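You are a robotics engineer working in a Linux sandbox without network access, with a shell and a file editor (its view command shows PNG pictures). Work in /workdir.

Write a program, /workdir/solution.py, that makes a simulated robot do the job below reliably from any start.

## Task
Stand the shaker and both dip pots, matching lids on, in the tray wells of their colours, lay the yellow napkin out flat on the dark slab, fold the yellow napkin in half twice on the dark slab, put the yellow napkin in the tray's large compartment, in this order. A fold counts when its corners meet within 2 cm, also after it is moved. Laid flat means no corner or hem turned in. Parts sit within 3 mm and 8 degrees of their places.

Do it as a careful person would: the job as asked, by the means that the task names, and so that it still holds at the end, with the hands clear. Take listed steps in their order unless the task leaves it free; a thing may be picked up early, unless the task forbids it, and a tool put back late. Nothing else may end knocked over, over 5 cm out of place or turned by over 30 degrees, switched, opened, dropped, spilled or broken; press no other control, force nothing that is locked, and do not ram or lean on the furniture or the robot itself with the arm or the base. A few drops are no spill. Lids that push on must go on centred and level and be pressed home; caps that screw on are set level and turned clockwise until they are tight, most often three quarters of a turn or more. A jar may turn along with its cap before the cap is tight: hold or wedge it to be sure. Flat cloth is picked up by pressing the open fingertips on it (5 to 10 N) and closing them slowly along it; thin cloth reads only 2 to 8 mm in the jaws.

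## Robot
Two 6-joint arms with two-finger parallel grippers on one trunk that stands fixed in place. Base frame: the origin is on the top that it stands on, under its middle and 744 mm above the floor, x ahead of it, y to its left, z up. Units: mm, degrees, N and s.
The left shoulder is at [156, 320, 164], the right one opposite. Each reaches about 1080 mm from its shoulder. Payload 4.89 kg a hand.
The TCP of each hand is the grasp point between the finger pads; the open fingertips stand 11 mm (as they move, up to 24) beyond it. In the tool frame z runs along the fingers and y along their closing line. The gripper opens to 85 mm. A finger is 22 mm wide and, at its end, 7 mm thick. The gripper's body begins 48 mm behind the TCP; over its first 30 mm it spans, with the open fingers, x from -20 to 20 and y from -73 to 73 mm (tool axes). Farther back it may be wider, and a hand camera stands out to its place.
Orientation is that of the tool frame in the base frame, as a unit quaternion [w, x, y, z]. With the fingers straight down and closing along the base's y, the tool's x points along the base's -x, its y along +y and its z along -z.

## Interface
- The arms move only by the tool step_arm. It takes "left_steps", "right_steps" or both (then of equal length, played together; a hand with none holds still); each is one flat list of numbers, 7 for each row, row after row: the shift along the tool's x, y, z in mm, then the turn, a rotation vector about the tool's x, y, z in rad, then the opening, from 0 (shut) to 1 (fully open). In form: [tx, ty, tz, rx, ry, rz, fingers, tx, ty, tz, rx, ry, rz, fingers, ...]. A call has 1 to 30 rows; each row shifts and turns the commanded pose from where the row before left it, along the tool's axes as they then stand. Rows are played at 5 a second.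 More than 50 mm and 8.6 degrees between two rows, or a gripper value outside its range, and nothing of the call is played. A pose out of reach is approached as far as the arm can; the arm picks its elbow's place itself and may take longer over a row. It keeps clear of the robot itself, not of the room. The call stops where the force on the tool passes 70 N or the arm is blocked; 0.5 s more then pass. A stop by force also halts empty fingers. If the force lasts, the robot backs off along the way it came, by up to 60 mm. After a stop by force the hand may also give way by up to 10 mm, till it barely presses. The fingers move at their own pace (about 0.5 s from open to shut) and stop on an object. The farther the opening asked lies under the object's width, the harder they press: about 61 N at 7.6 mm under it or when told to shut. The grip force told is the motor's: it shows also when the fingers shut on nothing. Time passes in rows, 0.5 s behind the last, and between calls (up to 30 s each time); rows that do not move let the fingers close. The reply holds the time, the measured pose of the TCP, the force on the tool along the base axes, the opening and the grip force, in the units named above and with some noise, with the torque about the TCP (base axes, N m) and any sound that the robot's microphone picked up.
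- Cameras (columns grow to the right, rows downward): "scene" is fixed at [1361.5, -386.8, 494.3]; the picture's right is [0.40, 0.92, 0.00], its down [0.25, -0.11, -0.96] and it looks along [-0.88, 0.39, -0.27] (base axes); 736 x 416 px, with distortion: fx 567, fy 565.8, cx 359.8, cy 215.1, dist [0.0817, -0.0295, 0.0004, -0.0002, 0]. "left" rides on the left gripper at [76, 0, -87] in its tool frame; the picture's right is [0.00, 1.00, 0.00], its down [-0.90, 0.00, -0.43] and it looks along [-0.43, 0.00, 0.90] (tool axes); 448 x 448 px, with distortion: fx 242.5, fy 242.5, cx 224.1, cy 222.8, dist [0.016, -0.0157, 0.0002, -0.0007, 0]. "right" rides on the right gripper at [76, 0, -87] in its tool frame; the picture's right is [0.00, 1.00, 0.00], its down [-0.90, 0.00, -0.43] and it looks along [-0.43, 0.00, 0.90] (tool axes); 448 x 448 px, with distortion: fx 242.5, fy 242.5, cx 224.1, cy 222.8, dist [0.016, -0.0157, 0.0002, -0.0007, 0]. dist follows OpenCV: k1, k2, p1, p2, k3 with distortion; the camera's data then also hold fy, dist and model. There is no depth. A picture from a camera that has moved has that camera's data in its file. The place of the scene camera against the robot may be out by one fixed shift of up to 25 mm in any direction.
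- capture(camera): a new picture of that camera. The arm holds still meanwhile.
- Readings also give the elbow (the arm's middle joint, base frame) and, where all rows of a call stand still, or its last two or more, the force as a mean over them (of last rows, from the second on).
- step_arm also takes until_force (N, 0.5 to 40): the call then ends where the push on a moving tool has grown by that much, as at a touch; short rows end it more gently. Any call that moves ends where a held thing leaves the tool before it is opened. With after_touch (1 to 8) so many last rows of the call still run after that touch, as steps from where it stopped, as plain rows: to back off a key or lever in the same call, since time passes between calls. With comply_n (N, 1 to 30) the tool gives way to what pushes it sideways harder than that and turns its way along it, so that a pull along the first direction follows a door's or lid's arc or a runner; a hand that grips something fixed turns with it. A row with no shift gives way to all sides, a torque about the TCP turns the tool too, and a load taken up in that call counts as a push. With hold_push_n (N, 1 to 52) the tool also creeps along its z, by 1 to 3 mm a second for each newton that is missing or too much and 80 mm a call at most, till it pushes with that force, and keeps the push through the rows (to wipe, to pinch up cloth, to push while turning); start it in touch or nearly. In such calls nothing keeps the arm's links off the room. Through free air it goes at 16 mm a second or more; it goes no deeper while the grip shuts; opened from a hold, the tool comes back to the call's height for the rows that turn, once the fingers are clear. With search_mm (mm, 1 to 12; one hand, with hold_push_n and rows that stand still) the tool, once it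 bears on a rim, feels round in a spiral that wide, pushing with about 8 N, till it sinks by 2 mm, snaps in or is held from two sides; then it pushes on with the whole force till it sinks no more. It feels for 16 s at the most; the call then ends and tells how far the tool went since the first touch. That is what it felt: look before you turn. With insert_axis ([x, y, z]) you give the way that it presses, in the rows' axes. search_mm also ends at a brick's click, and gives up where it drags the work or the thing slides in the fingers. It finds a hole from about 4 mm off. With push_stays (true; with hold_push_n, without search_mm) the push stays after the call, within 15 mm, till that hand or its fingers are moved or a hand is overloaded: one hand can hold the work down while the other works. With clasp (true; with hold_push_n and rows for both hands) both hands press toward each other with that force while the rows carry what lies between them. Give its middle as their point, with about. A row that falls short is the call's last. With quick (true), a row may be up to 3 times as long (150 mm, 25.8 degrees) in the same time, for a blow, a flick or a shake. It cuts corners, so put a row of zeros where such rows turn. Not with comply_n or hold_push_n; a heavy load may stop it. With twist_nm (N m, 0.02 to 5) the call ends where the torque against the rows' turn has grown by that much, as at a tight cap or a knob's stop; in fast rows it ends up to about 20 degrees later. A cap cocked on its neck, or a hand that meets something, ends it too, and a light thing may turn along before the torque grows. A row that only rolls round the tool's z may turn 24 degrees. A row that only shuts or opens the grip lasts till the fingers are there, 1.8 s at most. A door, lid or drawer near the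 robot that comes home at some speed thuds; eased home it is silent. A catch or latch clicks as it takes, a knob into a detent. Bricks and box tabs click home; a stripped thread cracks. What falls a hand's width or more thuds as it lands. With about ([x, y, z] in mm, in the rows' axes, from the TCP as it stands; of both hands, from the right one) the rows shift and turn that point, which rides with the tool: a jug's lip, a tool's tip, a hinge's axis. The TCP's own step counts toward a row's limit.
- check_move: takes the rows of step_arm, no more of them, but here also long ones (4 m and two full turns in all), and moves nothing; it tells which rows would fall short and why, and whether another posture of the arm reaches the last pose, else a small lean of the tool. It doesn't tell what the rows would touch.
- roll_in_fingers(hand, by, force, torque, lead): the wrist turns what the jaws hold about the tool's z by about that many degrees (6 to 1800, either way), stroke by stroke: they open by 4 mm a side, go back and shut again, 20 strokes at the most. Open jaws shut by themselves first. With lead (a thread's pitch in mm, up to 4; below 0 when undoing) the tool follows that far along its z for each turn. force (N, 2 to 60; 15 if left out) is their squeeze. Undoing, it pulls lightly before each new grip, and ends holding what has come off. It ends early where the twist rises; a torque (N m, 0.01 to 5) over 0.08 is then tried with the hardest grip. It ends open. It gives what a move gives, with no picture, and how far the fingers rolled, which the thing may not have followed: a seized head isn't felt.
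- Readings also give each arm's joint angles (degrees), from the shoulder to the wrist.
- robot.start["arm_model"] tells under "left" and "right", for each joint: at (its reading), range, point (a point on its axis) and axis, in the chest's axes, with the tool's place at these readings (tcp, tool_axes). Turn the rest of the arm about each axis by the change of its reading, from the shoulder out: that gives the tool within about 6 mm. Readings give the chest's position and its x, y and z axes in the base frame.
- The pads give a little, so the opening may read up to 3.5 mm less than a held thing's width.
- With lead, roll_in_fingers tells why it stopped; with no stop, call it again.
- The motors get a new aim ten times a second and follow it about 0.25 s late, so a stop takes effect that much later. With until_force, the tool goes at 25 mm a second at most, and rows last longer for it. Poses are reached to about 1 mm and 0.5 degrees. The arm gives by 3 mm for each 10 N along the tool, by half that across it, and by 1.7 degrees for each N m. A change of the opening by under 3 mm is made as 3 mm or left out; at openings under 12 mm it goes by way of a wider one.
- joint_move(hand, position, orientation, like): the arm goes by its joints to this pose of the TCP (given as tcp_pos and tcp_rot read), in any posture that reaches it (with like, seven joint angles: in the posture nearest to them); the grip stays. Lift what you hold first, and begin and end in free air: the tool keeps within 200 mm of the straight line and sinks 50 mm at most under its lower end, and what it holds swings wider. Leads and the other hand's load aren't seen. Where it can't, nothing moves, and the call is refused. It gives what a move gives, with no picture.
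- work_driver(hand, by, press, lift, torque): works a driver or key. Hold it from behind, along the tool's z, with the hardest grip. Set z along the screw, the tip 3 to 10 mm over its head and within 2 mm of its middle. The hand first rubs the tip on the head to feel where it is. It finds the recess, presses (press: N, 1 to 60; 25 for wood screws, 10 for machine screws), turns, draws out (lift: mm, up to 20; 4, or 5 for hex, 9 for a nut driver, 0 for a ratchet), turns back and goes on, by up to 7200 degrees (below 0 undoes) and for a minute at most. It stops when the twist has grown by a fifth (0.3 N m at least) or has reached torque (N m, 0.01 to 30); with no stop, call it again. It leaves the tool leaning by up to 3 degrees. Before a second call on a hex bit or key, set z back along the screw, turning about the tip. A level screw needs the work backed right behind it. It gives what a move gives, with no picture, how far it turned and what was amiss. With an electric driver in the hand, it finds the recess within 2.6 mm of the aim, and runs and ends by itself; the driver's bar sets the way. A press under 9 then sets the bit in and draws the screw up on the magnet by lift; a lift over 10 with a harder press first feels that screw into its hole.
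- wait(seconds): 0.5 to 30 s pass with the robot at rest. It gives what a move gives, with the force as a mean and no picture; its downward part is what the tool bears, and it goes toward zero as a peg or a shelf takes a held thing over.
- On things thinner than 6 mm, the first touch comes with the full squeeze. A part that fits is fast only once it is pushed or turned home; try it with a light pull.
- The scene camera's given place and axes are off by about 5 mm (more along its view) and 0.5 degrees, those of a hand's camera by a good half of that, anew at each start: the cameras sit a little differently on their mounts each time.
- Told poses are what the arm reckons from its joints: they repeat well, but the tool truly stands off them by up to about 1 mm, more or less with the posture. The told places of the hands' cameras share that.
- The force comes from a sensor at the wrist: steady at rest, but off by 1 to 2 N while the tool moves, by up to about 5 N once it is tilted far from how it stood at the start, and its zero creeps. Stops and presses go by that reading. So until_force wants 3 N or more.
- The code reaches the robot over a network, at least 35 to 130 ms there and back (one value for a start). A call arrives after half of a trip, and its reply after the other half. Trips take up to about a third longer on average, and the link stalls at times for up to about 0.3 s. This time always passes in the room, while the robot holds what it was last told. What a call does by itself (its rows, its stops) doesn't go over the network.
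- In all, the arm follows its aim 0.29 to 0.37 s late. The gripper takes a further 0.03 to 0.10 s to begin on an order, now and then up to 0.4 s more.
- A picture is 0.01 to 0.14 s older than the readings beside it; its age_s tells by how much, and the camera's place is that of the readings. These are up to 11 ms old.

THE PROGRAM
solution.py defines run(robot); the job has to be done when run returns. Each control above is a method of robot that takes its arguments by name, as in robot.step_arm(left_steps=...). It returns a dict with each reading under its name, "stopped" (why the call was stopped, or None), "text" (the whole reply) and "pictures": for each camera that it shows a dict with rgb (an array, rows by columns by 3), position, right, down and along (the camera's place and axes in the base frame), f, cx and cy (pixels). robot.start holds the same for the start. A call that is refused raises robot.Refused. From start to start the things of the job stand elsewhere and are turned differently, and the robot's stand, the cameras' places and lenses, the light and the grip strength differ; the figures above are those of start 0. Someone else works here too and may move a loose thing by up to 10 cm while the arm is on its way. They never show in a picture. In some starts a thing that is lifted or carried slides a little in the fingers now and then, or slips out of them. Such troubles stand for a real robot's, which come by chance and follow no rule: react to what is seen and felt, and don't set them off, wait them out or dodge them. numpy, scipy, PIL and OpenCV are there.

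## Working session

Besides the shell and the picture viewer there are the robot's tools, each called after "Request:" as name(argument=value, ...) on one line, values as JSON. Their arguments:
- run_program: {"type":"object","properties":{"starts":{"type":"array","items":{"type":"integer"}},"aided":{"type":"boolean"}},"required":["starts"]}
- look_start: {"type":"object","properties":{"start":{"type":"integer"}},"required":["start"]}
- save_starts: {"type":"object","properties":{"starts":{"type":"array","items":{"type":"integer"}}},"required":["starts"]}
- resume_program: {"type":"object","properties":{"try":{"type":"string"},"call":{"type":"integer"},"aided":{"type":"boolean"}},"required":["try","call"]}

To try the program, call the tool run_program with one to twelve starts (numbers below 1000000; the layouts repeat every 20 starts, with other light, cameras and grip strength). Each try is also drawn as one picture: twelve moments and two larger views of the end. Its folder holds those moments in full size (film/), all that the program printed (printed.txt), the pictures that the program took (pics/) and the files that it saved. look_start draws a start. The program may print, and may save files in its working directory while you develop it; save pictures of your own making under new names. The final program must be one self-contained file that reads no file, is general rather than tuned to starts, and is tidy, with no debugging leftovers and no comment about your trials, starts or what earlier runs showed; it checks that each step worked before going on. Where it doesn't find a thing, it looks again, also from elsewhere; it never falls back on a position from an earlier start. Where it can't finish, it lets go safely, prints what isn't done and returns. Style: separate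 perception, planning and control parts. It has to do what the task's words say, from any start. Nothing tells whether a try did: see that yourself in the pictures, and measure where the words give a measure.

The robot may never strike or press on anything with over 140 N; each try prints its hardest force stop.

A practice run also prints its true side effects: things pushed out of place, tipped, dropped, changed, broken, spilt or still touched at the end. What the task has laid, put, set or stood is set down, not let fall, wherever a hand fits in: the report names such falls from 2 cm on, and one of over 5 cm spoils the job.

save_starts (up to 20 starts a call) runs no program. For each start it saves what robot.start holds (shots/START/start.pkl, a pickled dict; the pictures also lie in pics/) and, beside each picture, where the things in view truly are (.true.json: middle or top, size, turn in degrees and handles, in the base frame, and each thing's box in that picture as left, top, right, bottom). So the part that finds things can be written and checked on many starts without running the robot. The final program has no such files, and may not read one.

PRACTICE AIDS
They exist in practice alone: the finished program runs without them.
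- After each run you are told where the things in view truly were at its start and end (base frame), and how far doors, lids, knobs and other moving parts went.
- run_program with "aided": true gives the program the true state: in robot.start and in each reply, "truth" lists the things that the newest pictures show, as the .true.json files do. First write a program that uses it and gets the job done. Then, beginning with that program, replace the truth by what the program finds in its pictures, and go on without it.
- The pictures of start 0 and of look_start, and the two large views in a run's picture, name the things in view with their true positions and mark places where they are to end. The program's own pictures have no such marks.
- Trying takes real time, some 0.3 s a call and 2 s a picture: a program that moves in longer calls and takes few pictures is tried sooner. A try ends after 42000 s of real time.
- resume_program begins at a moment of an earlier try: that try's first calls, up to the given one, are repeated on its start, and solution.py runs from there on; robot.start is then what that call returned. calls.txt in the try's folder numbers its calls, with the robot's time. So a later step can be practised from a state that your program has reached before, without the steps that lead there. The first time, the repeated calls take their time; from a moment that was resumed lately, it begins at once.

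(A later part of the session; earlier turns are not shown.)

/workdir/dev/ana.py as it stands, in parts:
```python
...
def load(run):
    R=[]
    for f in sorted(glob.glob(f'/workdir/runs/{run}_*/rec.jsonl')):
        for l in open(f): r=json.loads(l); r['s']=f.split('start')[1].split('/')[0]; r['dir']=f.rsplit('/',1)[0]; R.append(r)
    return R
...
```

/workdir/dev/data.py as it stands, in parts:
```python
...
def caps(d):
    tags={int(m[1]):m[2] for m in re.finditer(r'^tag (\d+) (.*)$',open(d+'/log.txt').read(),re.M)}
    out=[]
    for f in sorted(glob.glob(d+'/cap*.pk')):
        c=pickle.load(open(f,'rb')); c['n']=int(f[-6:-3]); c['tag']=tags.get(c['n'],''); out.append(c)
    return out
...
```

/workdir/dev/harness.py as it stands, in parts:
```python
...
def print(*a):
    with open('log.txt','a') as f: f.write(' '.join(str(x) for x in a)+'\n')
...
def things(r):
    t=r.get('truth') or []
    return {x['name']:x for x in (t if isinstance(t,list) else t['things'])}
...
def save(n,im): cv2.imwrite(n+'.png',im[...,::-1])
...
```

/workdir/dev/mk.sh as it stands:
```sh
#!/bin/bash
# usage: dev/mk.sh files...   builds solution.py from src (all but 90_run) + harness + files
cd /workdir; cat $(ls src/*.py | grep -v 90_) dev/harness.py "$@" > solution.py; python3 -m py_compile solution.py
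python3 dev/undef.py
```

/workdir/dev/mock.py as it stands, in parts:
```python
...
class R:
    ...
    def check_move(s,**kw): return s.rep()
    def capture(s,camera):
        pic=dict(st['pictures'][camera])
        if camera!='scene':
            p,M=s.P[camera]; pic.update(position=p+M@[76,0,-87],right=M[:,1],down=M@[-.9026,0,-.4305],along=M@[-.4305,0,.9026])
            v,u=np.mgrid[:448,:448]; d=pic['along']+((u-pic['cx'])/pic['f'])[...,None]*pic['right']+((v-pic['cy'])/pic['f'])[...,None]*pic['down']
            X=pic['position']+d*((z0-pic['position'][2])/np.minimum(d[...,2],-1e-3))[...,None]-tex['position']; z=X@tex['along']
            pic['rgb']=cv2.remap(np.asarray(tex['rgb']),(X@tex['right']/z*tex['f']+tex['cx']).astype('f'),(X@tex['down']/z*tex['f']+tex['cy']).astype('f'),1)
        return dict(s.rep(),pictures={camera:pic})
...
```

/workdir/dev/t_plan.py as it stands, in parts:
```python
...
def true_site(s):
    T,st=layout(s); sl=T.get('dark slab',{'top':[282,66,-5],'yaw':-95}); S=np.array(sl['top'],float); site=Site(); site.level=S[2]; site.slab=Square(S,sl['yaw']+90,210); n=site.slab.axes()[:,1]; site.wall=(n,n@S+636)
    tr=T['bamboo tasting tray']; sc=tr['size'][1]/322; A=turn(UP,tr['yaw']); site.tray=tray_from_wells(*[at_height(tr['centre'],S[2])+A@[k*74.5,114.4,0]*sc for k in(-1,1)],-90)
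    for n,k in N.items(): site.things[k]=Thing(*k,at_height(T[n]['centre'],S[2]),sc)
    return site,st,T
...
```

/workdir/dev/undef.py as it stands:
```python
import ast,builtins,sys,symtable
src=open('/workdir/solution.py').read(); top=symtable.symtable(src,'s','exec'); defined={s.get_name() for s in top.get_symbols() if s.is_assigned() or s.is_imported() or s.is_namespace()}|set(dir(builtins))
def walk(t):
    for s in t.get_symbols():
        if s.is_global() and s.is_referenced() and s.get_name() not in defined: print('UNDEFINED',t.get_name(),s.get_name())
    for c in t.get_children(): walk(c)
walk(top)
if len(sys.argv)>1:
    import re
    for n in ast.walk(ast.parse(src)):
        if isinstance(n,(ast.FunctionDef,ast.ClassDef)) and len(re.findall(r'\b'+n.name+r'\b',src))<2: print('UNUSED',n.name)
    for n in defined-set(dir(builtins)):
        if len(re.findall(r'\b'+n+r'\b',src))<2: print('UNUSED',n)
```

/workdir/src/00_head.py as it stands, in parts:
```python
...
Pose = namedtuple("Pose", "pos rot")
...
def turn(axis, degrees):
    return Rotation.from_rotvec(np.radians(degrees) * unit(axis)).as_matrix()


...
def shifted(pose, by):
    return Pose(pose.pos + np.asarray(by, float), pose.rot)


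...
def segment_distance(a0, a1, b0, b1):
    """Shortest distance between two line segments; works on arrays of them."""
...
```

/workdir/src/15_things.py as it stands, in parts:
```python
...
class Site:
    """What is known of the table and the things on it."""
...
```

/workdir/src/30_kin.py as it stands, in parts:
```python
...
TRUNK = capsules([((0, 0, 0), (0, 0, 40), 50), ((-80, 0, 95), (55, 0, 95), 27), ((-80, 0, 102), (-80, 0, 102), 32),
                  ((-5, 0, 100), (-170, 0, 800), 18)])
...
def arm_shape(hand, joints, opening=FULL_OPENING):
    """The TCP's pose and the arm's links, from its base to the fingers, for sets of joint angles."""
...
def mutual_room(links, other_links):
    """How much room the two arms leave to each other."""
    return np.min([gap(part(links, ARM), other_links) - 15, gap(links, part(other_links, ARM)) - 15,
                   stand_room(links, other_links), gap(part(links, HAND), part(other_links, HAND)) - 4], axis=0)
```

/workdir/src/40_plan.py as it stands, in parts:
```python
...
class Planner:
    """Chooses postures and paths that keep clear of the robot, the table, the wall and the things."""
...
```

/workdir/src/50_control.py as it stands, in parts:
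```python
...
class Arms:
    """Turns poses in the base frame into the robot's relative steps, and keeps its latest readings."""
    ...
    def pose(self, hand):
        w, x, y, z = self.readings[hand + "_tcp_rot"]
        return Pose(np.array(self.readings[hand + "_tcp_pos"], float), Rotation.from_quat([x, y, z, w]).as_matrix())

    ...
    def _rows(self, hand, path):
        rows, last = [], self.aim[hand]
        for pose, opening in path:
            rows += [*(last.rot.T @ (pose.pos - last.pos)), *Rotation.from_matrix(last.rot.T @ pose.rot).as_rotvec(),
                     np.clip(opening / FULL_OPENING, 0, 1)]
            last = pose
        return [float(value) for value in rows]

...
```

```bash
cd /workdir
cp -r src dev/old/src12; grep -E "^(RIGID|grey|red|green|napkin|put|nudge)" runs/035_*/log.txt | sed 's/runs.035_start//; s/.log.txt//' | awk -F: '{if($1!=p){printf "\n%s:",$1;p=$1}; $1=""; printf "%s |",$0}' | cut -c1-900; cat dev/t_plan.py; cat dev/data.py; cat dev/td.sh
```

```text
1680: grey shaker  no arm reaches both it and its place | grey shaker  the tray isn't to be seen | grey shaker  no arm reaches both it and its place | grey shaker  no arm reaches both it and its place | grey shaker  no arm reaches both it and its place | put ('red', 'pot') left 30 1.5 1.0 | put ('green', 'pot') left 45 0.5 1.2 | put ('red', 'lid') left 0 -1.2 1.3 | put ('green', 'lid') left 0 -1.2 2.0 | RIGID 742.3/z0/t0 1.3/z5/t0 2.2/z5/t0 1.4/z39/t0 1.4/z39/t0 | napkin  a move with the napkin stopped in row 10 (left hand)  the force on the tool passed its limit at 81 N (the readings are from after the stop); the commanded pose is now the measured one | napkin  a move with the napkin stopped in row 10 (left hand)  the force on the tool passed its limit at 89 N (the readings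 are from after the stop); the commanded pose is now the measured one | napkin  a move with the napkin stopped in r
1716: put ('grey', 'shaker') right 45 1.6 2.6 | nudge [-0.4  0.6  6.3] [21. 10.  0.] | put ('red', 'pot') right 30 1.2 0.4 | put ('green', 'pot') right 0 1.0 0.9 | nudge [0.7 0.4 5.5] [-7.  1.  0.] | put ('red', 'lid') left 0 0.0 1.0 | nudge [-0.1 -0.   3.2] [ 4. -4.  0.] | put ('green', 'lid') right 0 0.0 0.4 | RIGID 2.5/z6/t0 1.0/z6/t0 2.0/z6/t0 1.0/z43/t0 1.0/z43/t0 |
1727: put ('grey', 'shaker') right 0 -0.4 0.8 | put ('red', 'pot') left 0 0.3 1.0 | put ('green', 'pot') left 15 0.9 1.3 | put ('red', 'lid') right 0 -1.9 1.2 | put ('green', 'lid') right 45 -2.0 5.7 | put ('green', 'lid') left 15 -0.2 0.4 | RIGID 1.2/z6/t0 0.6/z6/t0 2.8/z6/t0 1.0/z40/t0 1.4/z40/t0 |
1748: nudge [-0.6  0.3  4.3] [-3. -8.  0.] | nudge [-0.5 -0.5  4.2] [13. 21.  0.] | nudge [-0.2  0.2  4. ] [-19.   4.   0.] | nudge [-0.9  1.1  4. ] [ 2. -9.  0.] | put ('grey', 'shaker') left 30 0.0 2.0 | nudge [ 0.4 -0.2 12.3] [-12.  27.   0.] | nudge [ 0.3  0.8 12.9] [ 11. -23.   0.] | nudge [ 0.5 -0.3 11.7] [-3. -2.  0.] | put ('red', 'pot') right 45 0.0 0.7 | nudge [-0.5  0.3  7.1] [-12.  -5.   0.] | nudge [-1.4  0.2  7.1] [-10.  -8.   0.] | nudge [-2.7 -0.6  7. ] [-10.  -8.   0.] | nudge [-3.  -1.5  7.1] [-13. -15.   0.] | nudge [-4.5 -2.1  7.1] [-15.  -8.   0.] | nudge [-5.4 -3.4  6.8] [-8.  0.  0.] | put ('green', 'pot') left 15 0.0 6.3 | put ('green', 'pot') left 15 0.5 1.2 | nudge [-1.4 -0.7 25. ] [-9.  2.  0.] | put ('red', 'lid') right 45 0.0 14.2 | nudge [0.1 0.  2.1] [ 7. 12.  0.] | red lid  the red lid isn't where it should be | red lid  the fingers didn't get round it | r
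1763: nudge [ 0.1 -0.2  5.7] [ -0. -31.   0.] | nudge [-0.1 -1.5  2.3] [-19.  -0.   0.] | nudge [-0.9 -1.5  2.5] [-19.   9.   0.] | nudge [-2.2 -1.   2.6] [-16.   4.   0.] | nudge [-3.8 -0.7  2.5] [-13.   2.   0.] | nudge [-5.1 -0.1  2.4] [-15.   1.   0.] | nudge [-6.9 -0.   2.7] [-1. -2.  0.] | put ('grey', 'shaker') left 45 0.0 5.4 | put ('grey', 'shaker') left 45 0.3 1.7 | put ('red', 'pot') right 45 0.9 0.6 | green pot  a move stopped in row 1 (left hand)  the held thing left the tool; the commanded pose is now the measured one | green pot  the fingers didn't get round it | nudge [0.3 0.5 7.1] [24.  5.  0.] | put ('green', 'pot') left 15 1.0 1.3 | put ('red', 'lid') right 45 -0.9 0.7 | put ('green', 'lid') left 15 0.5 1.0 | RIGID 1.7/z6/t0 1.7/z6/t0 2.2/z6/t0 0.0/z44/t0 1.0/z44/t0 | napkin  a move with the napkin fell short |
1794: nudge [-0.2  0.4  6.5] [-4.  5.  0.] | put ('grey', 'shaker') right 45 0.0 2.4 | put ('red', 'pot') right 15 -0.6 0.8 | put ('red', 'pot') left 30 0.7 0.4 | put ('green', 'pot') right 30 0.5 1.8 | put ('red', 'lid') left 30 -1.1 5.0 | nudge [0.3 0.1 6.5] [-6.  6.  0.] | put ('red', 'lid') left 30 0.0 3.2 | put ('green', 'lid') right 30 -1.4 2.0 | RIGID 1.7/z6/t0 0.6/z6/t0 1.2/z6/t0 2.8/z34/t13 1.4/z39/t0 |
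1819: put ('grey', 'shaker') right 15 -0.7 2.6 | red pot  the red pot isn't where it should be | nudge [ 1.4 -0.3  3.9] [ 2. 51.  0.] | nudge [1.7 0.5 4. ] [-10.  14.   0.] | put ('red', 'pot') right 15 -0.5 1.5 | put ('green', 'pot') right 30 -0.6 0.2 | put ('red', 'lid') right 30 -2.2 2.1 | put ('green', 'lid') right 30 -2.5 0.9 | RIGID 1.8/z6/t0 0.3/z6/t0 1.5/z6/t0 1.0/z39/t0 1.0/z39/t0 |
1824: put ('grey', 'shaker') right 0 0.7 2.2 | put ('red', 'pot') right 0 0.5 1.5 | put ('green', 'pot') right 0 0.6 0.3 | put ('red', 'lid') left 45 -2.1 0.9 | nudge [-0.6 -0.6  3.3] [-5.  4.  0.] | put ('green', 'lid') right 0 0.0 0.8 | RIGID 2.0/z6/t0 2.3/z6/t0 0.9/z6/t0 2.2/z43/t0 1.4/z43/t0 |
1846: nudge [0.4 0.2 2.6] [-0.  1.  0.] | put ('grey', 'shaker') right 15 0.0 2.8 | put ('red', 'pot') right 0 -0.4 1.1 | green pot  the fingers didn't get round it | put ('green', 'pot') right 30 0.0 1.0 | nudge [0.2 0.3 2.6] [-13.  -1.   0.] | nudge [-1.5  0.3  2.6] [-13.   8.   0.] | nudge [-2.5  0.2  2.4] [-6.  7.  0.] | put ('red', 'lid') right 45 0.0 4.8 | nudge [0.  1.4 3.9] [-8.  2.  0.] | put ('red', 'lid') right 30 0.0 6.4 | put ('red', 'lid') right 30 0.9 3.1 | put ('green', 'lid') right 30 -1.0 1.5 | RIGID 1.4/z6/t0 1.0/z6/t0 2.0/z6/t0 1.4/z38/t0 2.0/z38/t0 |
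1870: put ('grey', 'shaker') left 0 0.6 2.1 | put ('red', 'pot') left 0 0.6 0.9 | put ('green', 'pot') right 15 0.4 1.0 | put ('red', 'lid') right 30 -1.8 2.3 | put ('green', 'lid') left 45 -1.4 1.1 | RIGID 1.2/z6/t0 1.3/z6/t0 0.6/z6/t0 0.0/z39/t0 1.0/z39/t0 |
1893: put ('grey', 'shaker') left 0 -0.0 2.1 | put ('red', 'pot') left 0 0.6 0.6 | put ('green', 'pot') left 0 1.1 0.4 | put ('red', 'lid') left 0 -0.9 1.2 | put ('green', 'lid') left 0 -0.9 0.8 | RIGID 0.8/z5/t0 0.5/z5/t0 1.7/z5/t0 1.0/z40/t0 0.0/z40/t0 |
1917: put ('grey', 'shaker') right 0 1.0 0.8 | put ('red', 'pot') left 0 0.1 0.6 | nudge [1.3 0.5 4.6] [-3. -7.  0.] | put ('green', 'pot') right 0 0.0 1.5 | put ('red', 'lid') left 0 -1.5 0.9 | put ('green', 'lid') right 0 -1.8 0.6 | RIGID 1.6/z6/t0 1.1/z6/t0 1.7/z6/t0 1.0/z44/t0 1.0/z44/t0 |
import sys,time; sys.path.insert(0,'dev'); from data import *; from lay import layout
G=src(); globals().update(G)
N={'pepper shaker':('grey','shaker'),'salsa pot':('red','pot'),'guacamole pot':('green','pot'),'salsa pot lid':('red','lid'),'guacamole pot lid':('green','lid')}
def true_site(s):
    T,st=layout(s); sl=T.get('dark slab',{'top':[282,66,-5],'yaw':-95}); S=np.array(sl['top'],float); site=Site(); site.level=S[2]; site.slab=Square(S,sl['yaw']+90,210); n=site.slab.axes()[:,1]; site.wall=(n,n@S+636)
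    tr=T['bamboo tasting tray']; sc=tr['size'][1]/322; A=turn(UP,tr['yaw']); site.tray=tray_from_wells(*[at_height(tr['centre'],S[2])+A@[k*74.5,114.4,0]*sc for k in(-1,1)],-90)
    for n,k in N.items(): site.things[k]=Thing(*k,at_height(T[n]['centre'],S[2]),sc)
    return site,st,T
if __name__=='__main__':
  for s in range(20):
    site,st,T=true_site(s); pl=Planner(site); J={h:np.delete(st[h+'_joint angles'],2) for h in HANDS}; o=[]; t0=time.time()
    f=lambda p:'%s%d'%(p[0][0],round(np.degrees(np.arccos(min(1,-p[1][2,2]))))) if p else 'NONE'
    for k in N.values():
        th=site.things[k]; goal=(site.things[k[0],'pot'] if k[1]=='lid' else site.tray.wells[k[0]]).seat(); p=pl.transfer(th,goal,J)
        sp=site.slab.centre+site.slab.axes()@[120,-120,0]
        o.append(f(p) if p else f(pl.transfer(th,sp,J))+'>'+f(pl.transfer(th._replace(foot=sp),goal,J))); site.things[k]=th._replace(foot=goal)
    print(s,*o,'%.1fs'%(time.time()-t0),len(pl.rests('left')))
import pickle,glob,re,numpy as np,cv2,sys,os
def caps(d):
    tags={int(m[1]):m[2] for m in re.finditer(r'^tag (\d+) (.*)$',open(d+'/log.txt').read(),re.M)}
    out=[]
    for f in sorted(glob.glob(d+'/cap*.pk')):
        c=pickle.load(open(f,'rb')); c['n']=int(f[-6:-3]); c['tag']=tags.get(c['n'],''); out.append(c)
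    return out
def src():
    G={}; exec(compile(''.join(open(f).read() for f in sorted(glob.glob('/workdir/src/*.py'))),'src','exec'),G); return G
def mont(ims,cols,out='/tmp/m.png',sc=1):
    ims=[cv2.resize(np.ascontiguousarray(i),None,fx=sc,fy=sc,interpolation=cv2.INTER_AREA if sc<1 else cv2.INTER_CUBIC) for i in ims]
    h=max(i.shape[0] for i in ims); w=max(i.shape[1] for i in ims)
    ims=[np.pad(i,((0,h-i.shape[0]),(0,w-i.shape[1]),(0,0))) for i in ims]; ims+=[ims[0]*0]*(-len(ims)%cols)
    cv2.imwrite(out,np.vstack([np.hstack(ims[k:k+cols]) for k in range(0,len(ims),cols)])[...,::-1])
def label(im,t):
    im=np.ascontiguousarray(im).copy(); cv2.putText(im,str(t),(3,16),0,0.55,(0,255,255),1); return im
if __name__=='__main__':
    C=caps(sys.argv[1]); sel=eval(sys.argv[4]) if len(sys.argv)>4 else range(999)
    mont([label(c['pic']['rgb'],'%d %s %s'%(c['n'],c['cam'][0],c['tag'])) for c in C if c['n'] in sel],int(sys.argv[2]),sc=float(sys.argv[3]))
def views(d,G,cal=None):
    cal=cal or pickle.load(open('/workdir/dev/cal.pk','rb'))[d]; s=G['Square'](*cal[:3]); m=cal[3]; C=caps(d); T={}
    W={h:G['table_white']([G['View'](c['pic'],m[h]) for c in C if c['cam']==h and c['tag']=='cal'],s) for h in m}
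    for c in C:
        T.update(c['truth']); h=c['cam']; p=c['pic']
        if 'left_joint angles' in c['read']:
            L={k:G['arm_shape'](k,np.delete(c['read'][k+'_joint angles'],2))[1] for k in m}; parts=[G['part'](L[h],G['ARM']),L[G['OTHER'][h]]]
        else:
            R=np.stack([p['right'],p['down'],p['along']],-1)@np.array([[0,1,0],[-.9026,0,-.4305],[-.4305,0,.9026]])
            parts=[G['part'](G['arm_shape'](h,G['arm_joints'](h,G['Pose'](p['position']-R@[76,0,-87],R)))[1],G['ARM'])]
        c['v']=G['View'](p,m[h],W[h],G['joined'](*parts,G['TRUNK']))
    return s,C,T
def state(d,G):
    """slab, mounts, whites of a run (from eyes.pk or recomputed), and the caps with views"""
    C=caps(d)
    if os.path.exists(d+'/eyes.pk'): s,m,W=pickle.load(open(d+'/eyes.pk','rb')); s=G['Square'](*s)
    else:
        P=[(c['cam'],c['pic']) for c in C[1:9]]; s,m=G['calibrate'](P,G['find_slab'](G['View'](C[0]['pic'])))
        W={h:G['table_white']([G['View'](p,m[h]) for k,p in P if k==h],s) for h in m}; pickle.dump((tuple(s),m,W),open(d+'/eyes.pk','wb'))
    def view(c):
        h=c['cam']; L={k:G['arm_shape'](k,np.delete(c['read'][k+'_joint angles'],2))[1] for k in m}
        return G['View'](c['pic'],m[h],W[h],G['joined'](G['part'](L[h],G['ARM']),L[G['OTHER'][h]],G['TRUNK']))
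    return s,C,view
cd /workdir/dev; (python3 t_drape.py 'range(10)' > /tmp/a 2>&1 & python3 t_drape.py 'range(10,20)' > /tmp/b 2>&1; wait); cat /tmp/a /tmp/b | sed 's/@0//g; s/Tu180/Tu/'
```

```bash
cd /workdir && grep -vE "^  #[0-9]+ t" runs/035_start1680/log.txt | head -70 | cut -c1-120 | tr '\n' ';' | cut -c1-1500; echo; python3 dev/t_plan.py; python3 - <<'E'
import sys; sys.path.insert(0,'dev')
from t_plan import *
site,st,T=true_site(0); print(site.slab, [ (k,v.foot.round()) for k,v in site.things.items()], site.tray.wells['grey'].foot, T['yellow napkin']['own_corners'])
E
```

```text
  #2 cap001 right;  #4 cap002 right;  #6 cap003 right;  #9 cap004 right;  #12 cap005 right;  #15 cap006 left;  #17 cap007 left;  #19 cap008 left;  #21 cap009 left;  #23 cap010 left;  #26 cap011 right;  #29 cap012 right;  #31 cap013 right;  #33 cap014 right;  #35 cap015 left;  #37 cap016 right;  #39 cap017 right;  #41 cap018 right;  #43 cap019 right;  #46 cap020 right;grey shaker: no arm reaches both it and its place;  #124 cap021 right;  #126 cap022 right;  #128 cap023 right;grey shaker: the tray isn't to be seen;  #132 cap024 left;  #137 cap025 right;  #139 cap026 right;  #141 cap027 right;  #143 cap028 right;  #145 cap029 left;  #147 cap030 right;  #149 cap031 right;  #151 cap032 right;  #153 cap033 right;  #156 cap034 right;  #165 cap035 left;  #168 cap036 right;grey shaker: no arm reaches both it and its place;  #173 cap037 left;  #175 cap038 left;  #177 cap039 right;  #179 cap040 right;  #181 cap041 right;  #183 cap042 left;  #185 cap043 right;  #187 cap044 right;  #189 cap045 right;  #191 cap046 right;  #193 cap047 right;  #196 cap048 right;grey shaker: no arm reaches both it and its place;  #200 cap049 left;  #203 cap050 left;  #205 cap051 right;  #207 cap052 right;  #209 cap053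 right;  #211 cap054 left;  #213 cap055 right;  #215 cap056 right;  #217 cap057 right;  #219 cap058 right;  #222 cap059 right;  #227 cap060 right;grey shaker: no arm reaches both it and its place;  #232 cap061 left;  #234 cap062 left;  #236 cap063 right;  #238 cap064 right;  #240 cap065 right;

0 r30>l0 l30 r45 l15 l0 2.3s 12
1 r15 r0 r0 r0 r0 1.8s 13
2 r0 r0 r0 r15 r30 2.8s 11
3 l45 r45 l15 r45 l15 3.3s 12
4 r0 r0 r0 l45 r0 2.0s 12
5 r0 r0 r0 r45 r15 0.5s 10
6 r0 r0 r15 r45 r30 1.6s 12
7 r0 l0 r0 r0 r45 1.6s 7
8 l30 r45 l15 l45 l0 3.4s 13
9 r15 l0 r0 r30 r45 2.1s 10
10 l0 l0 r15 r30 l45 1.9s 9
11 l0 r0 r0 r45 l15 2.1s 12
12 l0 l0 r0 l0 r0 1.7s 15
13 l0 l0 l0 l0 r0 1.6s 10
14 r45 r15>l30 r30 l30 r30 2.0s 10
15 l0 r0 l0 r0 l0 1.4s 10
16 l45 r30 r0 l15 r0 1.2s 4
17 r0 l0 r0 l0 r0 1.9s 13
18 r0 r30 r15 r45 r30 2.2s 10
19 r15 r30 l15 r30 r30 1.7s 10
Square(centre=array([222., 125.,  -4.]), yaw=-32.0, half=210) [(('grey', 'shaker'), array([-87.,  60.,  -4.])), (('red', 'pot'), array([ -82., -144.,   -4.])), (('green', 'pot'), array([ 105., -299.,   -4.])), (('red', 'lid'), array([ 80., -99.,  -4.])), (('green', 'lid'), array([ 194., -242.,   -4.]))] [466.62366742 554.456496    -4.        ] [[304.0, 209.0, -3.0], [441.0, 174.0, -4.0], [328.0, 133.0, -2.0], [105.0, 13.0, -3.0]]
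```

```bash
cd /workdir && awk '/#46 cap/,/#132 cap/' runs/035_start1680/log.txt | cut -c1-230 | awk 'NR<14 || NR>60' | head -60; python3 dev/data.py runs/035_start1680 4 0.7 "[10,15,20,21,22,23,35,36]"
```

```text
  #46 cap020 right
  #47 t83.1 step R [21.9, 117.4, 258.4] F[1.0, -1.0, -0.3] w85.3 g0  
  #48 t84.2 wait L [640.9, 436.6, 498.3] F[-0.7, -0.1, -1.5] w85.3 g0 R [21.7, 117.4, 258.1] F[0.9, -1.2, -0.3] w85.3 g0  
  #49 t85.5 step R [21.7, 117.4, 258.2] F[0.9, -1.0, -0.1] w85.3 g0  
  #50 t86.5 wait L [640.9, 436.6, 498.3] F[-0.6, -0.2, -1.4] w85.3 g0 R [21.7, 117.4, 258.2] F[1.0, -1.2, 0.0] w85.3 g0  
  #51 t87.4 step R [21.7, 117.4, 258.2] F[1.0, -1.2, 0.1] w85.3 g0  
  #52 t88.5 wait L [640.9, 436.6, 498.3] F[-0.3, -0.1, -1.3] w85.3 g0 R [21.7, 117.4, 258.2] F[1.1, -1.1, -0.1] w85.3 g0  
  #53 t90.0 step R [21.7, 117.4, 258.2] F[1.1, -1.3, -0.3] w85.3 g0  
  #54 t91.0 wait L [640.9, 436.6, 498.3] F[-0.5, -0.2, -1.4] w85.3 g0 R [21.7, 117.4, 258.2] F[1.0, -1.0, -0.5] w85.3 g0  
  #55 t93.3 step R [21.7, 117.4, 258.2] F[1.0, -1.1, -0.4] w85.3 g0  
  #56 t94.3 wait L [640.9, 436.6, 498.3] F[-0.5, -0.2, -1.7] w85.3 g0 R [21.7, 117.4, 258.2] F[0.8, -1.2, -0.2] w85.3 g0  
  #57 t95.9 step R [21.7, 117.4, 258.2] F[0.9, -0.8, 0.1] w85.3 g0  
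  #58 t96.9 wait L [640.9, 436.6, 498.3] F[-0.3, 0.0, -1.2] w85.3 g0 R [21.7, 117.4, 258.2] F[0.9, -1.2, 0.0] w85.3 g0  
  #105 t147.7 step R [21.6, 117.5, 258.2] F[0.9, -1.2, 0.0] w85.3 g0  
  #106 t148.8 wait L [638.1, 436.1, 490.5] F[0.2, -0.6, 0.0] w85.3 g0 R [21.6, 117.5, 258.2] F[1.1, -1.4, -0.2] w85.3 g0  
  #107 t150.2 step R [21.6, 117.5, 258.2] F[0.9, -1.4, -0.3] w85.3 g0  
  #108 t151.3 wait L [638.1, 436.1, 490.5] F[0.1, -0.6, -0.1] w85.3 g0 R [21.6, 117.5, 258.2] F[1.0, -1.3, -0.2] w85.3 g0  
  #109 t152.7 step R [21.6, 117.5, 258.2] F[0.8, -1.5, -0.2] w85.3 g0  
  #110 t153.7 wait L [638.1, 436.1, 490.5] F[0.0, -0.6, -0.1] w85.3 g0 R [21.6, 117.5, 258.2] F[1.1, -1.3, -0.3] w85.3 g0  
  #111 t154.7 step R [21.6, 117.5, 258.2] F[1.0, -1.2, -0.1] w85.3 g0  
  #112 t155.7 wait L [638.1, 436.1, 490.5] F[0.2, -0.7, 0.1] w85.3 g0 R [21.6, 117.5, 258.2] F[0.9, -1.2, -0.2] w85.3 g0  
  #113 t157.1 step R [21.6, 117.5, 258.2] F[1.1, -1.1, -0.3] w85.3 g0  
  #114 t158.1 wait L [638.1, 436.1, 490.5] F[0.1, -0.6, 0.0] w85.3 g0 R [21.6, 117.5, 258.2] F[1.2, -1.4, -0.3] w85.3 g0  
  #115 t159.0 step R [21.6, 117.5, 258.2] F[1.0, -1.3, -0.3] w85.3 g0  
  #116 t160.1 wait L [638.1, 436.1, 490.5] F[0.0, -0.7, 0.2] w85.3 g0 R [21.6, 117.5, 258.2] F[1.1, -1.3, -0.3] w85.3 g0  
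  #117 t160.9 step L [638.1, 436.1, 490.5] F[0.0, -0.6, 0.0] w85.3 g0  
  #118 t162.0 wait L [638.1, 436.1, 490.5] F[0.2, -0.5, 0.1] w85.3 g0 R [21.6, 117.5, 258.2] F[1.2, -1.5, -0.4] w85.3 g0  
  #119 t162.9 step R [21.6, 117.5, 258.2] F[1.1, -1.3, -0.4] w85.3 g0  
  #120 t164.0 wait L [638.1, 436.1, 490.5] F[0.3, -0.8, -0.1] w85.3 g0 R [21.6, 117.5, 258.2] F[1.2, -1.2, -0.3] w85.3 g0  
  #121 t164.9 step L [638.1, 436.1, 490.5] F[0.1, -0.3, 0.0] w85.3 g0  
  #122 t165.9 wait L [638.1, 436.1, 490.5] F[0.1, -0.6, 0.1] w85.3 g0 R [21.6, 117.5, 258.1] F[1.2, -1.2, -0.1] w85.3 g0  
  #123 t169.8 step R [75.8, 90.4, 365.0] F[-0.1, -1.8, -0.6] w85.3 g0  
  #124 cap021 right
  #125 t175.5 step R [-204.4, -84.6, 390.0] F[-0.3, -0.1, -0.6] w85.3 g0  
  #126 cap022 right
  #127 t178.1 step R [10.1, -251.7, 390.3] F[-0.2, 0.1, -0.5] w85.3 g0  
  #128 cap023 right
grey shaker: the tray isn't to be seen
  #129 t180.6 step L [638.2, 435.9, 490.5] F[-0.2, -0.5, -0.2] w85.3 g0 R [10.1, -251.6, 390.3] F[-0.2, 0.2, -0.4] w85.3 g0  
  #130 t181.6 step L [638.2, 435.9, 490.5] F[0.1, -0.2, 0.1] w85.3 g0 R [10.1, -251.6, 390.3] F[-0.3, 0.0, -0.4] w85.3 g0  
  #131 t183.6 step L [442.8, 465.8, 389.5] F[0.9, -1.3, 0.0] w85.3 g0  
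  #132 cap024 left
```

View /tmp/m.png

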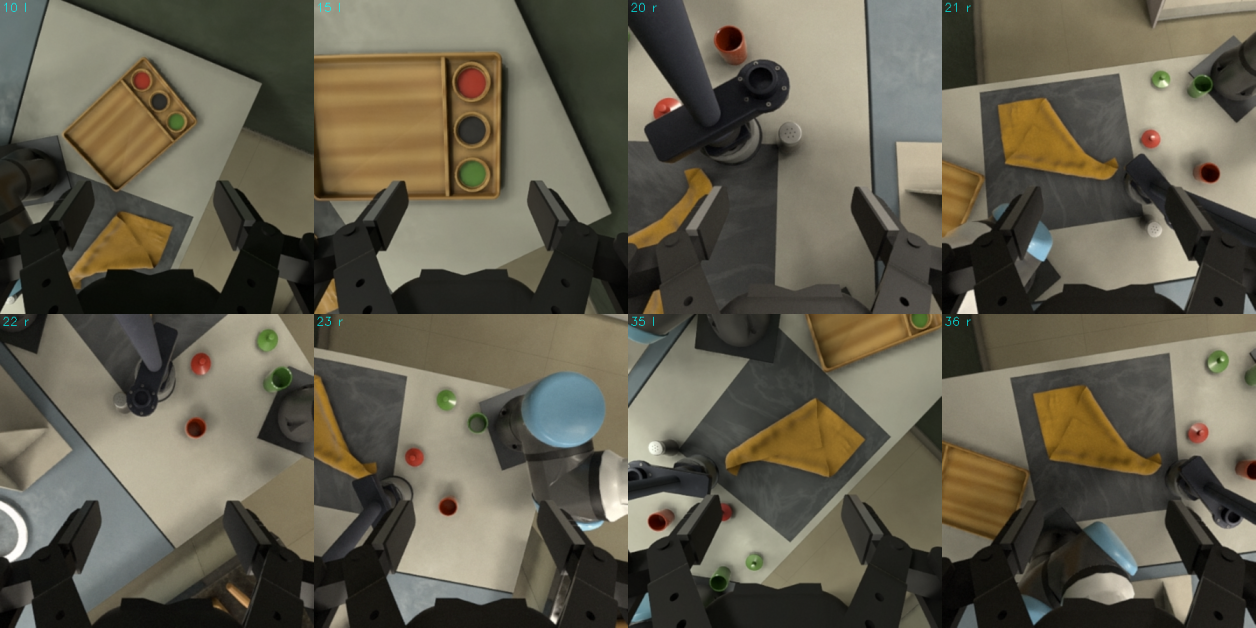

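```bash
cd /workdir && sed -n '45,50p' runs/035_start1680/calls.txt | cut -c1-300; grep -E "^  #(44|45) " runs/035_start1680/log.txt; python3 - <<'E'
import sys; sys.path.insert(0,'dev')
from t_plan import *
np.set_printoptions(precision=1,suppress=True,linewidth=200)
C=caps('runs/035_start1680')
for n in (19,20,21):
    r=C[n-1]['read']; print(n,r['right_joint angles'],r['left_joint angles'],r['right_tcp_pos'])
J=np.delete(C[19]['read']['right_joint angles'],2); L=arm_shape('right',J)[1]
d=segment_distance(L.starts[:,None],L.ends[:,None],TRUNK.starts[None],TRUNK.ends[None])-L.radii[:,None]-TRUNK.radii
print(d.T)
print(pickle.load(open('runs/035_start1680/eyes.pk','rb'))[0])
E
cat > /tmp/stuck.py <<'E'
import glob,re,sys
for f in sorted(glob.glob('/workdir/runs/03[1-5]_*/log.txt')):
    L=[l for l in open(f) if re.match(r'  #\d+ t',l)]; n=0; first=None
    for a,b,c in zip(L,L[1:],L[2:]):
        if ' step ' in a and ' wait ' in b and ' step ' in c:
            pa,pc=[re.search(r'step (\w) \[(.*?)\]',x) for x in (a,c)]
            if pa[1]==pc[1] and max(abs(float(u)-float(v)) for u,v in zip(pa[2].split(','),pc[2].split(',')))<1 and float(pa[2].split(',')[2])>80: n+=1; first=first or a[:60]
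    if n>1: print(f.split('/')[3],n,first)
E
python3 /tmp/stuck.py
```

```text
45 81.6 s step_arm
46 81.7 s capture
47 83.1 s step_arm
48 84.2 s wait
49 85.5 s step_arm
50 86.5 s wait
  #44 t78.4 step L [640.8, 436.6, 498.4] F[-0.2, -0.1, -1.3] w85.3 g0  
  #45 t81.6 step R [-40.4, 132.1, 197.4] F[1.1, -1.4, 0.3] w85.3 g0  
19 [25.4, -20.8, 0.0, 130.7, 93.5, 94.1, -14.3] [-20.6, -0.8, 0.0, 116.8, 112.9, 106.8, -80.2] [231.4, -209.4, 167.8]
20 [81.4, 25.5, 0.0, 78.5, 73.9, 78.7, 18.7] [-14.9, 15.1, 0.0, 49.9, 64.9, 90.1, -80.1] [-40.4, 132.1, 197.4]
21 [84.9, 13.4, 0.0, 72.7, 66.3, 115.6, -50.6] [-14.6, 15.2, 0.0, 50.5, 64.4, 90.8, -77.8] [75.8, 90.4, 365.0]
[[302.3 314.8 320.4 449.6 365.4 351.6 346.  250.5 222.1 228.5 225.3 171.2 172.3 130.1]
 [321.  315.7 313.6 420.  322.9 320.5 321.1 230.3 202.4 198.2 212.9 149.3 146.6 111.2]
 [338.7 309.5 305.8 409.2 357.9 324.4 322.  230.3 201.3 189.3 218.6 162.3 137.8 121.4]
 [335.  325.1 167.2 150.  150.3 129.5 119.4 145.8 130.2  74.1 177.9 102.7 132.2  82.7]]
(array([222.9, 124.3,  -4.5]), np.float64(-30.8753103534719), np.float64(207.57305362998352))
033_start1200 24   #67 t124.1 step R [-31.3, 183.5, 253.1] F[-0.1, -0.6, 0.1]
033_start1372 8   #95 t161.9 step L [460.2, -143.9, 242.3] F[0.3, -0.2, -0.5
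034_start1619 2   #124 t249.5 step L [543.6, -212.1, 277.5] F[0.2, 0.2, 0.5]
034_start1671 2   #138 t234.5 step L [485.0, -129.6, 282.4] F[-0.9, -0.4, 0.
035_start1680 22   #47 t83.1 step R [21.9, 117.4, 258.4] F[1.0, -1.0, -0.3] w
035_start1819 2   #132 t250.6 step L [542.7, -212.9, 275.4] F[-0.3, 1.6, -0.
```

```bash
cd /workdir && ls runs/035_start1680/film | head -20; cat > dev/p1.py <<'E'
def main(robot):
    R=robot._r; st=R.start
    print(st['right_joint angles'],st['right_tcp_pos'],st['right_tcp_rot'],st['left_joint angles'])
    print(st['text'][:700])
    arms=Arms(robot,Planner(Site())); P=arms.pose('right')
    for name,d in (('x',[30,0,0]),('-x',[-30,0,0]),('y',[0,30,0]),('-y',[0,-30,0]),('z',[0,0,30]),('-z',[0,0,-30])):
        rows=arms._rows('right',[(shifted(P,d),85)]); print(name,R.check_move(right_steps=rows)['text'][:400])
    for ax in np.eye(3):
        for a in(-8,8):
            rows=arms._rows('right',[(Pose(P.pos,turn(ax,a)@P.rot),85)]); print(ax,a,R.check_move(right_steps=rows)['text'][:300])
    p=R.capture(camera='scene')['pictures']['scene']; save('sc',p['rgb'])
E
dev/mk.sh dev/p1.py
```

```text
00_0s.png
01_38s.png
02_78s.png
03_114s.png
04_160s.png
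05_230s.png
06_324s.png
07_448s.png
08_626s.png
09_738s.png
10_865s.png
11_1006s.png
```

Request:
resume_program(try="035_start1680", call=47, aided=true)

```text
start 1680: the program ran to its end; ended at 84 s after 13 calls; force stops 0; side effects: none; picture: runs/036_start1680/film.png
truly, at the start (base frame, mm): bamboo tasting tray middle [371.0, 497.0, 5.0], turned -59.0 degrees; salsa pot middle [-82.0, -144.0, 16.0], turned 50.0 degrees; salsa pot lid middle [80.0, -99.0, 8.0], turned -134.0 degrees; guacamole pot middle [105.0, -299.0, 16.0], turned -128.0 degrees; guacamole pot lid middle [194.0, -242.0, 8.0], turned -53.0 degrees; pepper shaker middle [-87.0, 60.0, 24.0], turned -142.0 degrees; yellow napkin middle [242.0, 128.0, 1.0], its own corners [[304.0, 209.0, -3.0], [441.0, 174.0, -4.0], [328.0, 133.0, -2.0], [105.0, 13.0, -3.0]], 43% lying open; dark slab top [222.0, 125.0, -4.0], turned -122.0 degrees; tray's large compartment top [335.0, 476.0, 1.0], turned -59.0 degrees
truly, at the end (base frame, mm): bamboo tasting tray middle [371.0, 497.0, 5.0], turned -59.0 degrees; salsa pot middle [-82.0, -144.0, 16.0], turned 50.0 degrees; salsa pot lid middle [80.0, -99.0, 8.0], turned -134.0 degrees; guacamole pot middle [105.0, -299.0, 16.0], turned -128.0 degrees; guacamole pot lid middle [194.0, -242.0, 8.0], turned -53.0 degrees; pepper shaker middle [-87.0, 60.0, 24.0], turned -142.0 degrees; yellow napkin middle [242.0, 128.0, 1.0], its own corners [[304.0, 209.0, -3.0], [441.0, 174.0, -4.0], [328.0, 133.0, -2.0], [105.0, 13.0, -3.0]], 43% lying open; dark slab top [222.0, 125.0, -4.0], turned -122.0 degrees; tray's large compartment top [335.0, 476.0, 1.0], turned -59.0 degrees; spice tin leaflet middle [-227.0, 400.0,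 134.0], turned -122.0 degrees
```

```bash
cd /workdir && cat runs/036_start1680/log.txt | cut -c1-420
```

```text
[74.3, 19.4, 0.0, 77.9, 69.4, 78.5, 22.8] [22.2, 117.5, 258.2] [-0.232, -0.397, 0.88, -0.116] [-14.9, 15.1, 0.0, 49.8, 64.9, 90.1, -80.1]
time: 83.1
left_tcp_pos: [641.0, 436.3, 498.3]
left_tcp_rot: [-0.001, 0.539, 0.842, 0.0]
left_ft_force: [-0.5, 0.1, -1.5]
left_wrist_torque: [-0.01, -0.07, 0.01]
left_width: 85.3
left_grip_force: 0.1
left_joint angles: [-14.9, 15.1, 0.0, 49.8, 64.9, 90.1, -80.1]
left_elbow: [168.8, 442.1, 574.2]
right_tcp_pos: [22.2, 117.5, 258.2]
right_tcp_rot: [-0.232, -0.397, 0.88, -0.116]
right_ft_force: [1.0, -1.0, -0.3]
right_wrist_torque: [0.13, 0.16, -0.12]
right_width: 85.3
right_grip_force: 0.0
right_joint angles: [74.3, 19.4, 0.0, 77.9, 69.4, 78.5, 22.8]
right_elbow: [92.1, -282.0, 565.0]
right hand out of reach, approached as far as the arm can: row 3 (row 3: the arm would meet the other arm; sho
x right hand would fall short: row 1 (row 1: the arm would meet the other arm; short by 30.0 mm and 0.0 degrees; no clear posture reaches the last pose from here; it does with the tool turned by [9.0, 10.0, -8.0] degrees about the base axes)
-x every row is in reach
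y right hand would fall short: row 1 (row 1: the arm would meet the other arm; short by 30.0 mm and 0.0 degrees; no clear posture reaches the last pose from here; it does with the tool turned by [14.0, 0.0, -5.0] degrees about the base axes)
-y every row is in reach
z right hand would fall short: row 1 (row 1: the arm would meet the other arm; short by 30.0 mm and 0.0 degrees; no clear posture reaches the last pose from here; it does with the tool turned by [9.0, 10.0, -8.0] degrees about the base axes)
-z every row is in reach
[1. 0. 0.] -8 right hand would fall short: row 1 (row 1: the arm would meet the other arm; short by 0.0 mm and 8.0 degrees; no clear posture reaches the last pose from here; it does with the tool turned by [14.0, -1.0, -5.0] degrees about the base axes)
[1. 0. 0.] 8 every row is in reach
[0. 1. 0.] -8 every row is in reach
[0. 1. 0.] 8 right hand would fall short: row 1 (row 1: the arm would meet the other arm; short by 0.0 mm and 8.0 degrees; no clear posture reaches the last pose from here; it does with the tool turned by [-3.0, 14.0, -5.0] degrees about the base axes)
[0. 0. 1.] -8 right hand would fall short: row 1 (row 1: the arm would meet the other arm; short by 0.0 mm and 7.0 degrees; no clear posture reaches the last pose from here; it does with the tool turned by [-10.0, -8.0, 8.0] degrees about the base axes)
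[0. 0. 1.] 8 every row is in reach
real 2
```

View /workdir/runs/035_start1680/film/03_114s.png

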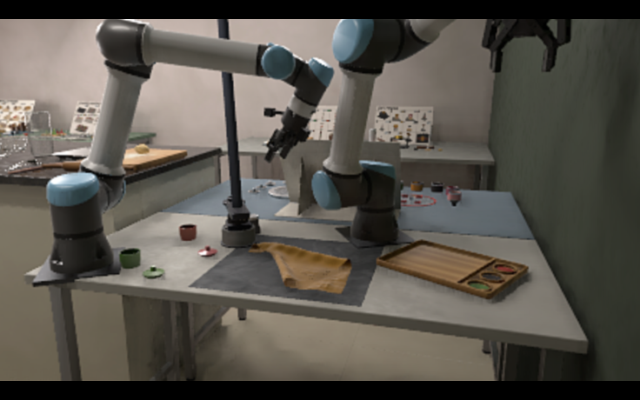

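```bash
cd /workdir && python3 - <<'E'
import sys; sys.path.insert(0,'dev')
from t_plan import *
np.set_printoptions(precision=0,suppress=True,linewidth=200)
R=arm_shape('right',np.delete([74.3, 19.4, 0.0, 77.9, 69.4, 78.5, 22.8],2))[1]; L=arm_shape('left',np.delete([-14.9, 15.1, 0.0, 49.8, 64.9, 90.1, -80.1],2))[1]
d=segment_distance(R.starts[:,None],R.ends[:,None],L.starts[None],L.ends[None])-R.radii[:,None]-L.radii
print(d.T[:6]); print(mutual_room(R,L)); print(R.starts[4:],R.ends[4:],L.starts[:4],L.ends[:4])
E
grep -h "check" runs/03[0-5]_*/log.txt | sed 's/.*(row/(row/' | cut -c1-70 | sed 's/[0-9.]*//g' | sort | uniq -c | sort -rn | head; ls dev/*.py | tr '\n' ' '
```

```text
[[ 696.  680.  643.  651.  382.  340.  242.  211.  206.  279.  173.  192.  201.  258.]
 [ 557.  553.  525.  551.  306.  279.  203.  140.  124.  197.   84.  115.  117.  136.]
 [ 586.  580.  505.  493.  131.  116.   21.   24.   64.  160.   42.  104.  120.  144.]
 [ 715.  730.  507.  487.  129.  122.   80.   65.  179.  259.  230.  279.  316.  311.]
 [ 846.  854.  639.  625.  280.  256.  179.  170.  270.  355.  309.  356.  384.  409.]
 [1008. 1034.  819.  762.  448.  436.  478.  464.  566.  649.  602.  646.  704.  673.]]
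6.164794597034486
[[  91. -282.  565.]
 [ 216.   87.  515.]
 [  72.  118.  520.]
 [ 105.  219.  486.]
 [  67.  173.  382.]
 [   8.  105.  379.]
 [  84.  190.  313.]
 [  78.  105.  307.]
 [ -12.  147.  258.]
 [  56.   89.  260.]] [[197.  92. 515.]
 [ 81. 125. 515.]
 [101. 220. 464.]
 [ 67. 173. 382.]
 [ 57. 160. 354.]
 [  8. 105. 379.]
 [ 84. 190. 313.]
 [  0. 173. 305.]
 [-10. 168. 288.]
 [ 76.  94. 290.]] [[ 60. 420.   0.]
 [ 70. 383. 164.]
 [ 95. 287. 164.]
 [174. 422. 574.]] [[ 60. 420. 174.]
 [101. 267. 164.]
 [196. 313. 550.]
 [205. 306. 574.]]
     11 (row : the arm would meet the robot's body; short by  mm and 
      5 (row : the arm would meet the robot's body; short by  mm and  
      3 (row : the arm would meet the other arm; short by  mm and  de
      1 (row : the arm would meet the robot's body; short by  mm and  d
dev/an10.py dev/an11.py dev/an12.py dev/an13.py dev/an14.py dev/an2.py dev/an3.py dev/an4.py dev/an5.py dev/an6.py dev/an7.py dev/an8.py dev/an9.py dev/ana.py dev/base.py dev/cl.py dev/data.py dev/e1.py dev/e10.py dev/e11.py dev/e12.py dev/e13.py dev/e2.py dev/e20.py dev/e21.py dev/e22.py dev/e3.py dev/e30.py dev/e31.py dev/e32.py dev/e33.py dev/e34.py dev/e35.py dev/e36.py dev/e37.py dev/e38.py dev/e39.py dev/e4.py dev/e40.py dev/e41.py dev/e42.py dev/e43.py dev/e5.py dev/e6.py dev/e7.py dev/e_mock.py dev/ed.py dev/harness.py dev/hg.py dev/kin.py dev/lay.py dev/mock.py dev/mont.py dev/naps.py dev/naps2.py dev/outl.py dev/outl2.py dev/p1.py dev/pole.py dev/st_meas.py dev/summ.py dev/t_cal.py dev/t_cal2.py dev/t_col.py dev/t_drape.py dev/t_edge.py dev/t_flat.py dev/t_map.py dev/t_meas.py dev/t_meas2.py dev/t_mid.py dev/t_nap.py dev/t_plan.py dev/t_things.py dev/t_tray.py dev/t_tu2.py dev/t_turn.py dev/t_why.py dev/t_x.py dev/undef.py dev/w.py dev/wr.py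 dev/wrists.py dev/x.py dev/y.py dev/z.py 
```

```bash
cd /workdir && grep -B12 -A8 "nudge \[-1.4 -0.7 25" runs/035_start1748/log.txt | cut -c1-200; echo; grep -B14 -A24 "put ('red', 'lid') left 30 -1.1 5.0" runs/035_start1794/log.txt | cut -c1-170
```

```text
  #163 t256.0 step R [458.6, -140.1, 64.2] F[-2.6, 2.4, -1.7] w39.7 g0  
  #164 t258.0 step R [459.1, -139.6, 37.5] F[-3.4, 2.6, -1.5] w39.7 g0  
  #165 t259.3 step R [459.1, -139.5, 37.6] F[-3.2, 2.7, -1.0] w15.1 g21  
  #166 t260.4 step R [459.1, -141.1, 63.5] F[-3.0, 2.9, -2.7] w15.1 g21  
  #167 t262.6 step R [608.3, -195.0, 155.6] F[-3.3, 2.9, -2.8] w15.1 g21  
  #168 t265.7 step L [564.5, 415.6, 414.2] F[-0.2, -0.3, 0.1] w85.3 g0  
  #169 t269.9 step R [320.2, 371.7, 157.3] F[-3.2, 2.8, -2.8] w15.1 g21  
  #171 cap034 right
  #172 t272.0 step R [195.4, 412.6, 106.9] F[-3.0, 2.3, -1.9] w15.1 g20  
  #173 t273.4 step R [195.6, 412.4, 105.2] F[-2.9, 2.4, -2.1] w15.1 g21 stopped in row 4 (right hand): the force on the tool changed by as much as was asked; the commanded pose now l 
  #174 t274.9 step R [195.6, 412.4, 104.7] F[-3.3, 2.5, 0.6] w15.1 g20  
  #175 t276.4 step R [195.4, 412.3, 107.8] F[-3.3, 2.6, -2.7] w15.1 g21  
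nudge [-1.4 -0.7 25. ] [-9.  2.  0.]
  #176 t278.1 step R [195.8, 412.6, 104.6] F[-3.3, 2.5, -1.7] w15.1 g20 stopped in row 6 (right hand): the force on the tool changed by as much as was asked; the commanded pose now l 
  #177 t279.4 step R [195.8, 412.6, 104.6] F[-3.6, 2.3, -1.6] w31.3 g0  
  #178 t282.0 step R [319.4, 368.3, 156.4] F[-3.4, 3.1, -2.1] w85.3 g0  
  #179 cap035 right
put ('red', 'lid') right 45 0.0 14.2
  #180 t284.5 step L [625.6, 285.9, 497.3] F[-0.3, -0.2, 0.1] w85.3 g0  
  #181 t285.8 step R [306.5, 373.3, 156.3] F[-3.2, 2.5, -1.6] w85.3 g0  
  #183 cap036 right

  #117 t208.6 step L [573.8, -170.1, 160.0] F[0.8, 1.6, 1.6] w84.8 g0  
  #119 cap033 left
  #120 t210.8 step L [486.3, -220.5, 67.1] F[1.0, 1.3, 1.3] w38.9 g0  
  #121 t212.7 step L [486.6, -220.0, 40.9] F[0.8, 1.1, 1.5] w38.9 g0  
  #122 t214.0 step L [486.6, -220.0, 41.0] F[0.8, 1.1, 1.4] w14.0 g26  
  #123 t215.4 step L [486.7, -221.2, 67.0] F[0.6, 0.7, 0.1] w14.0 g26  
  #124 t217.1 step L [574.8, -169.6, 159.2] F[0.2, 1.0, 0.5] w14.0 g27  
  #125 t221.7 step L [426.2, 525.4, 183.7] F[0.6, 0.4, 0.6] w14.0 g27  
  #127 cap034 left
  #128 t223.7 step L [350.8, 590.0, 106.5] F[0.4, 0.6, 0.6] w14.0 g26  
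  #129 t228.4 step L [350.6, 590.5, 79.7] F[0.8, 0.5, 1.8] w14.0 g27 stopped in row 21 (left hand): the force on the tool changed by as much as was asked; the commanded p
  #130 t229.7 step L [350.5, 590.5, 79.7] F[0.3, 0.6, 1.2] w30.8 g0  
  #131 t232.1 step L [424.4, 527.0, 184.4] F[0.1, 0.7, 0.7] w84.8 g0  
  #132 cap035 left
put ('red', 'lid') left 30 -1.1 5.0
  #133 t233.8 step L [428.4, 525.1, 183.2] F[0.2, 0.8, 1.1] w84.8 g0  
  #135 cap036 left
  #136 t235.8 step L [354.3, 586.5, 106.8] F[0.9, 0.2, 1.0] w38.9 g0  
  #137 t237.7 step L [354.3, 586.6, 80.8] F[0.7, 0.3, 1.4] w38.9 g0  
  #138 t239.1 step L [354.3, 586.6, 80.8] F[0.8, 0.5, 1.5] w13.7 g25  
  #139 t240.4 step L [354.8, 586.7, 106.7] F[0.2, -0.2, 0.2] w13.7 g24  
  #140 t242.2 step L [429.0, 523.8, 183.9] F[-0.2, 0.6, -0.3] w13.7 g24  
  #141 t243.5 step L [425.7, 525.4, 183.5] F[0.3, 0.4, -0.1] w13.7 g24  
  #143 cap037 left
  #144 t245.5 step L [350.1, 590.3, 106.4] F[0.9, 0.3, 0.4] w13.7 g24  
  #145 t249.2 step L [350.2, 590.4, 87.3] F[0.6, 0.3, 1.6] w13.7 g25 stopped in row 16 (left hand): the force on the tool changed by as much as was asked; the commanded p
  #146 t250.7 step L [350.3, 590.5, 87.2] F[0.2, 0.3, 3.7] w13.7 g24  
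  #147 t252.2 step L [350.1, 590.4, 90.2] F[0.3, 0.2, 0.1] w13.7 g24  
nudge [0.3 0.1 6.5] [-6.  6.  0.]
  #148 t253.7 step L [350.2, 590.6, 87.5] F[0.9, 0.7, 1.1] w13.1 g24 stopped in row 4 (left hand): the force on the tool changed by as much as was asked; the commanded po
  #149 t255.1 step L [350.2, 590.6, 87.5] F[0.7, 0.9, 0.4] w30.1 g0  
  #150 t257.4 step L [424.1, 527.7, 183.2] F[0.2, 0.9, 0.6] w85.1 g0  
  #151 cap038 left
put ('red', 'lid') left 30 0.0 3.2
  #152 t262.7 step R [527.1, -334.2, 160.5] F[-0.1, 1.0, 0.1] w85.1 g0  
  #154 cap039 right
  #155 t264.9 step R [425.6, -334.7, 67.7] F[-0.4, 0.5, 0.4] w38.9 g0  
  #156 t266.8 step R [426.7, -334.8, 40.9] F[-0.8, 0.7, 0.2] w38.9 g0  
  #157 t268.2 step R [426.7, -334.9, 40.9] F[-0.6, 0.8, 0.5] w14.0 g27  
```

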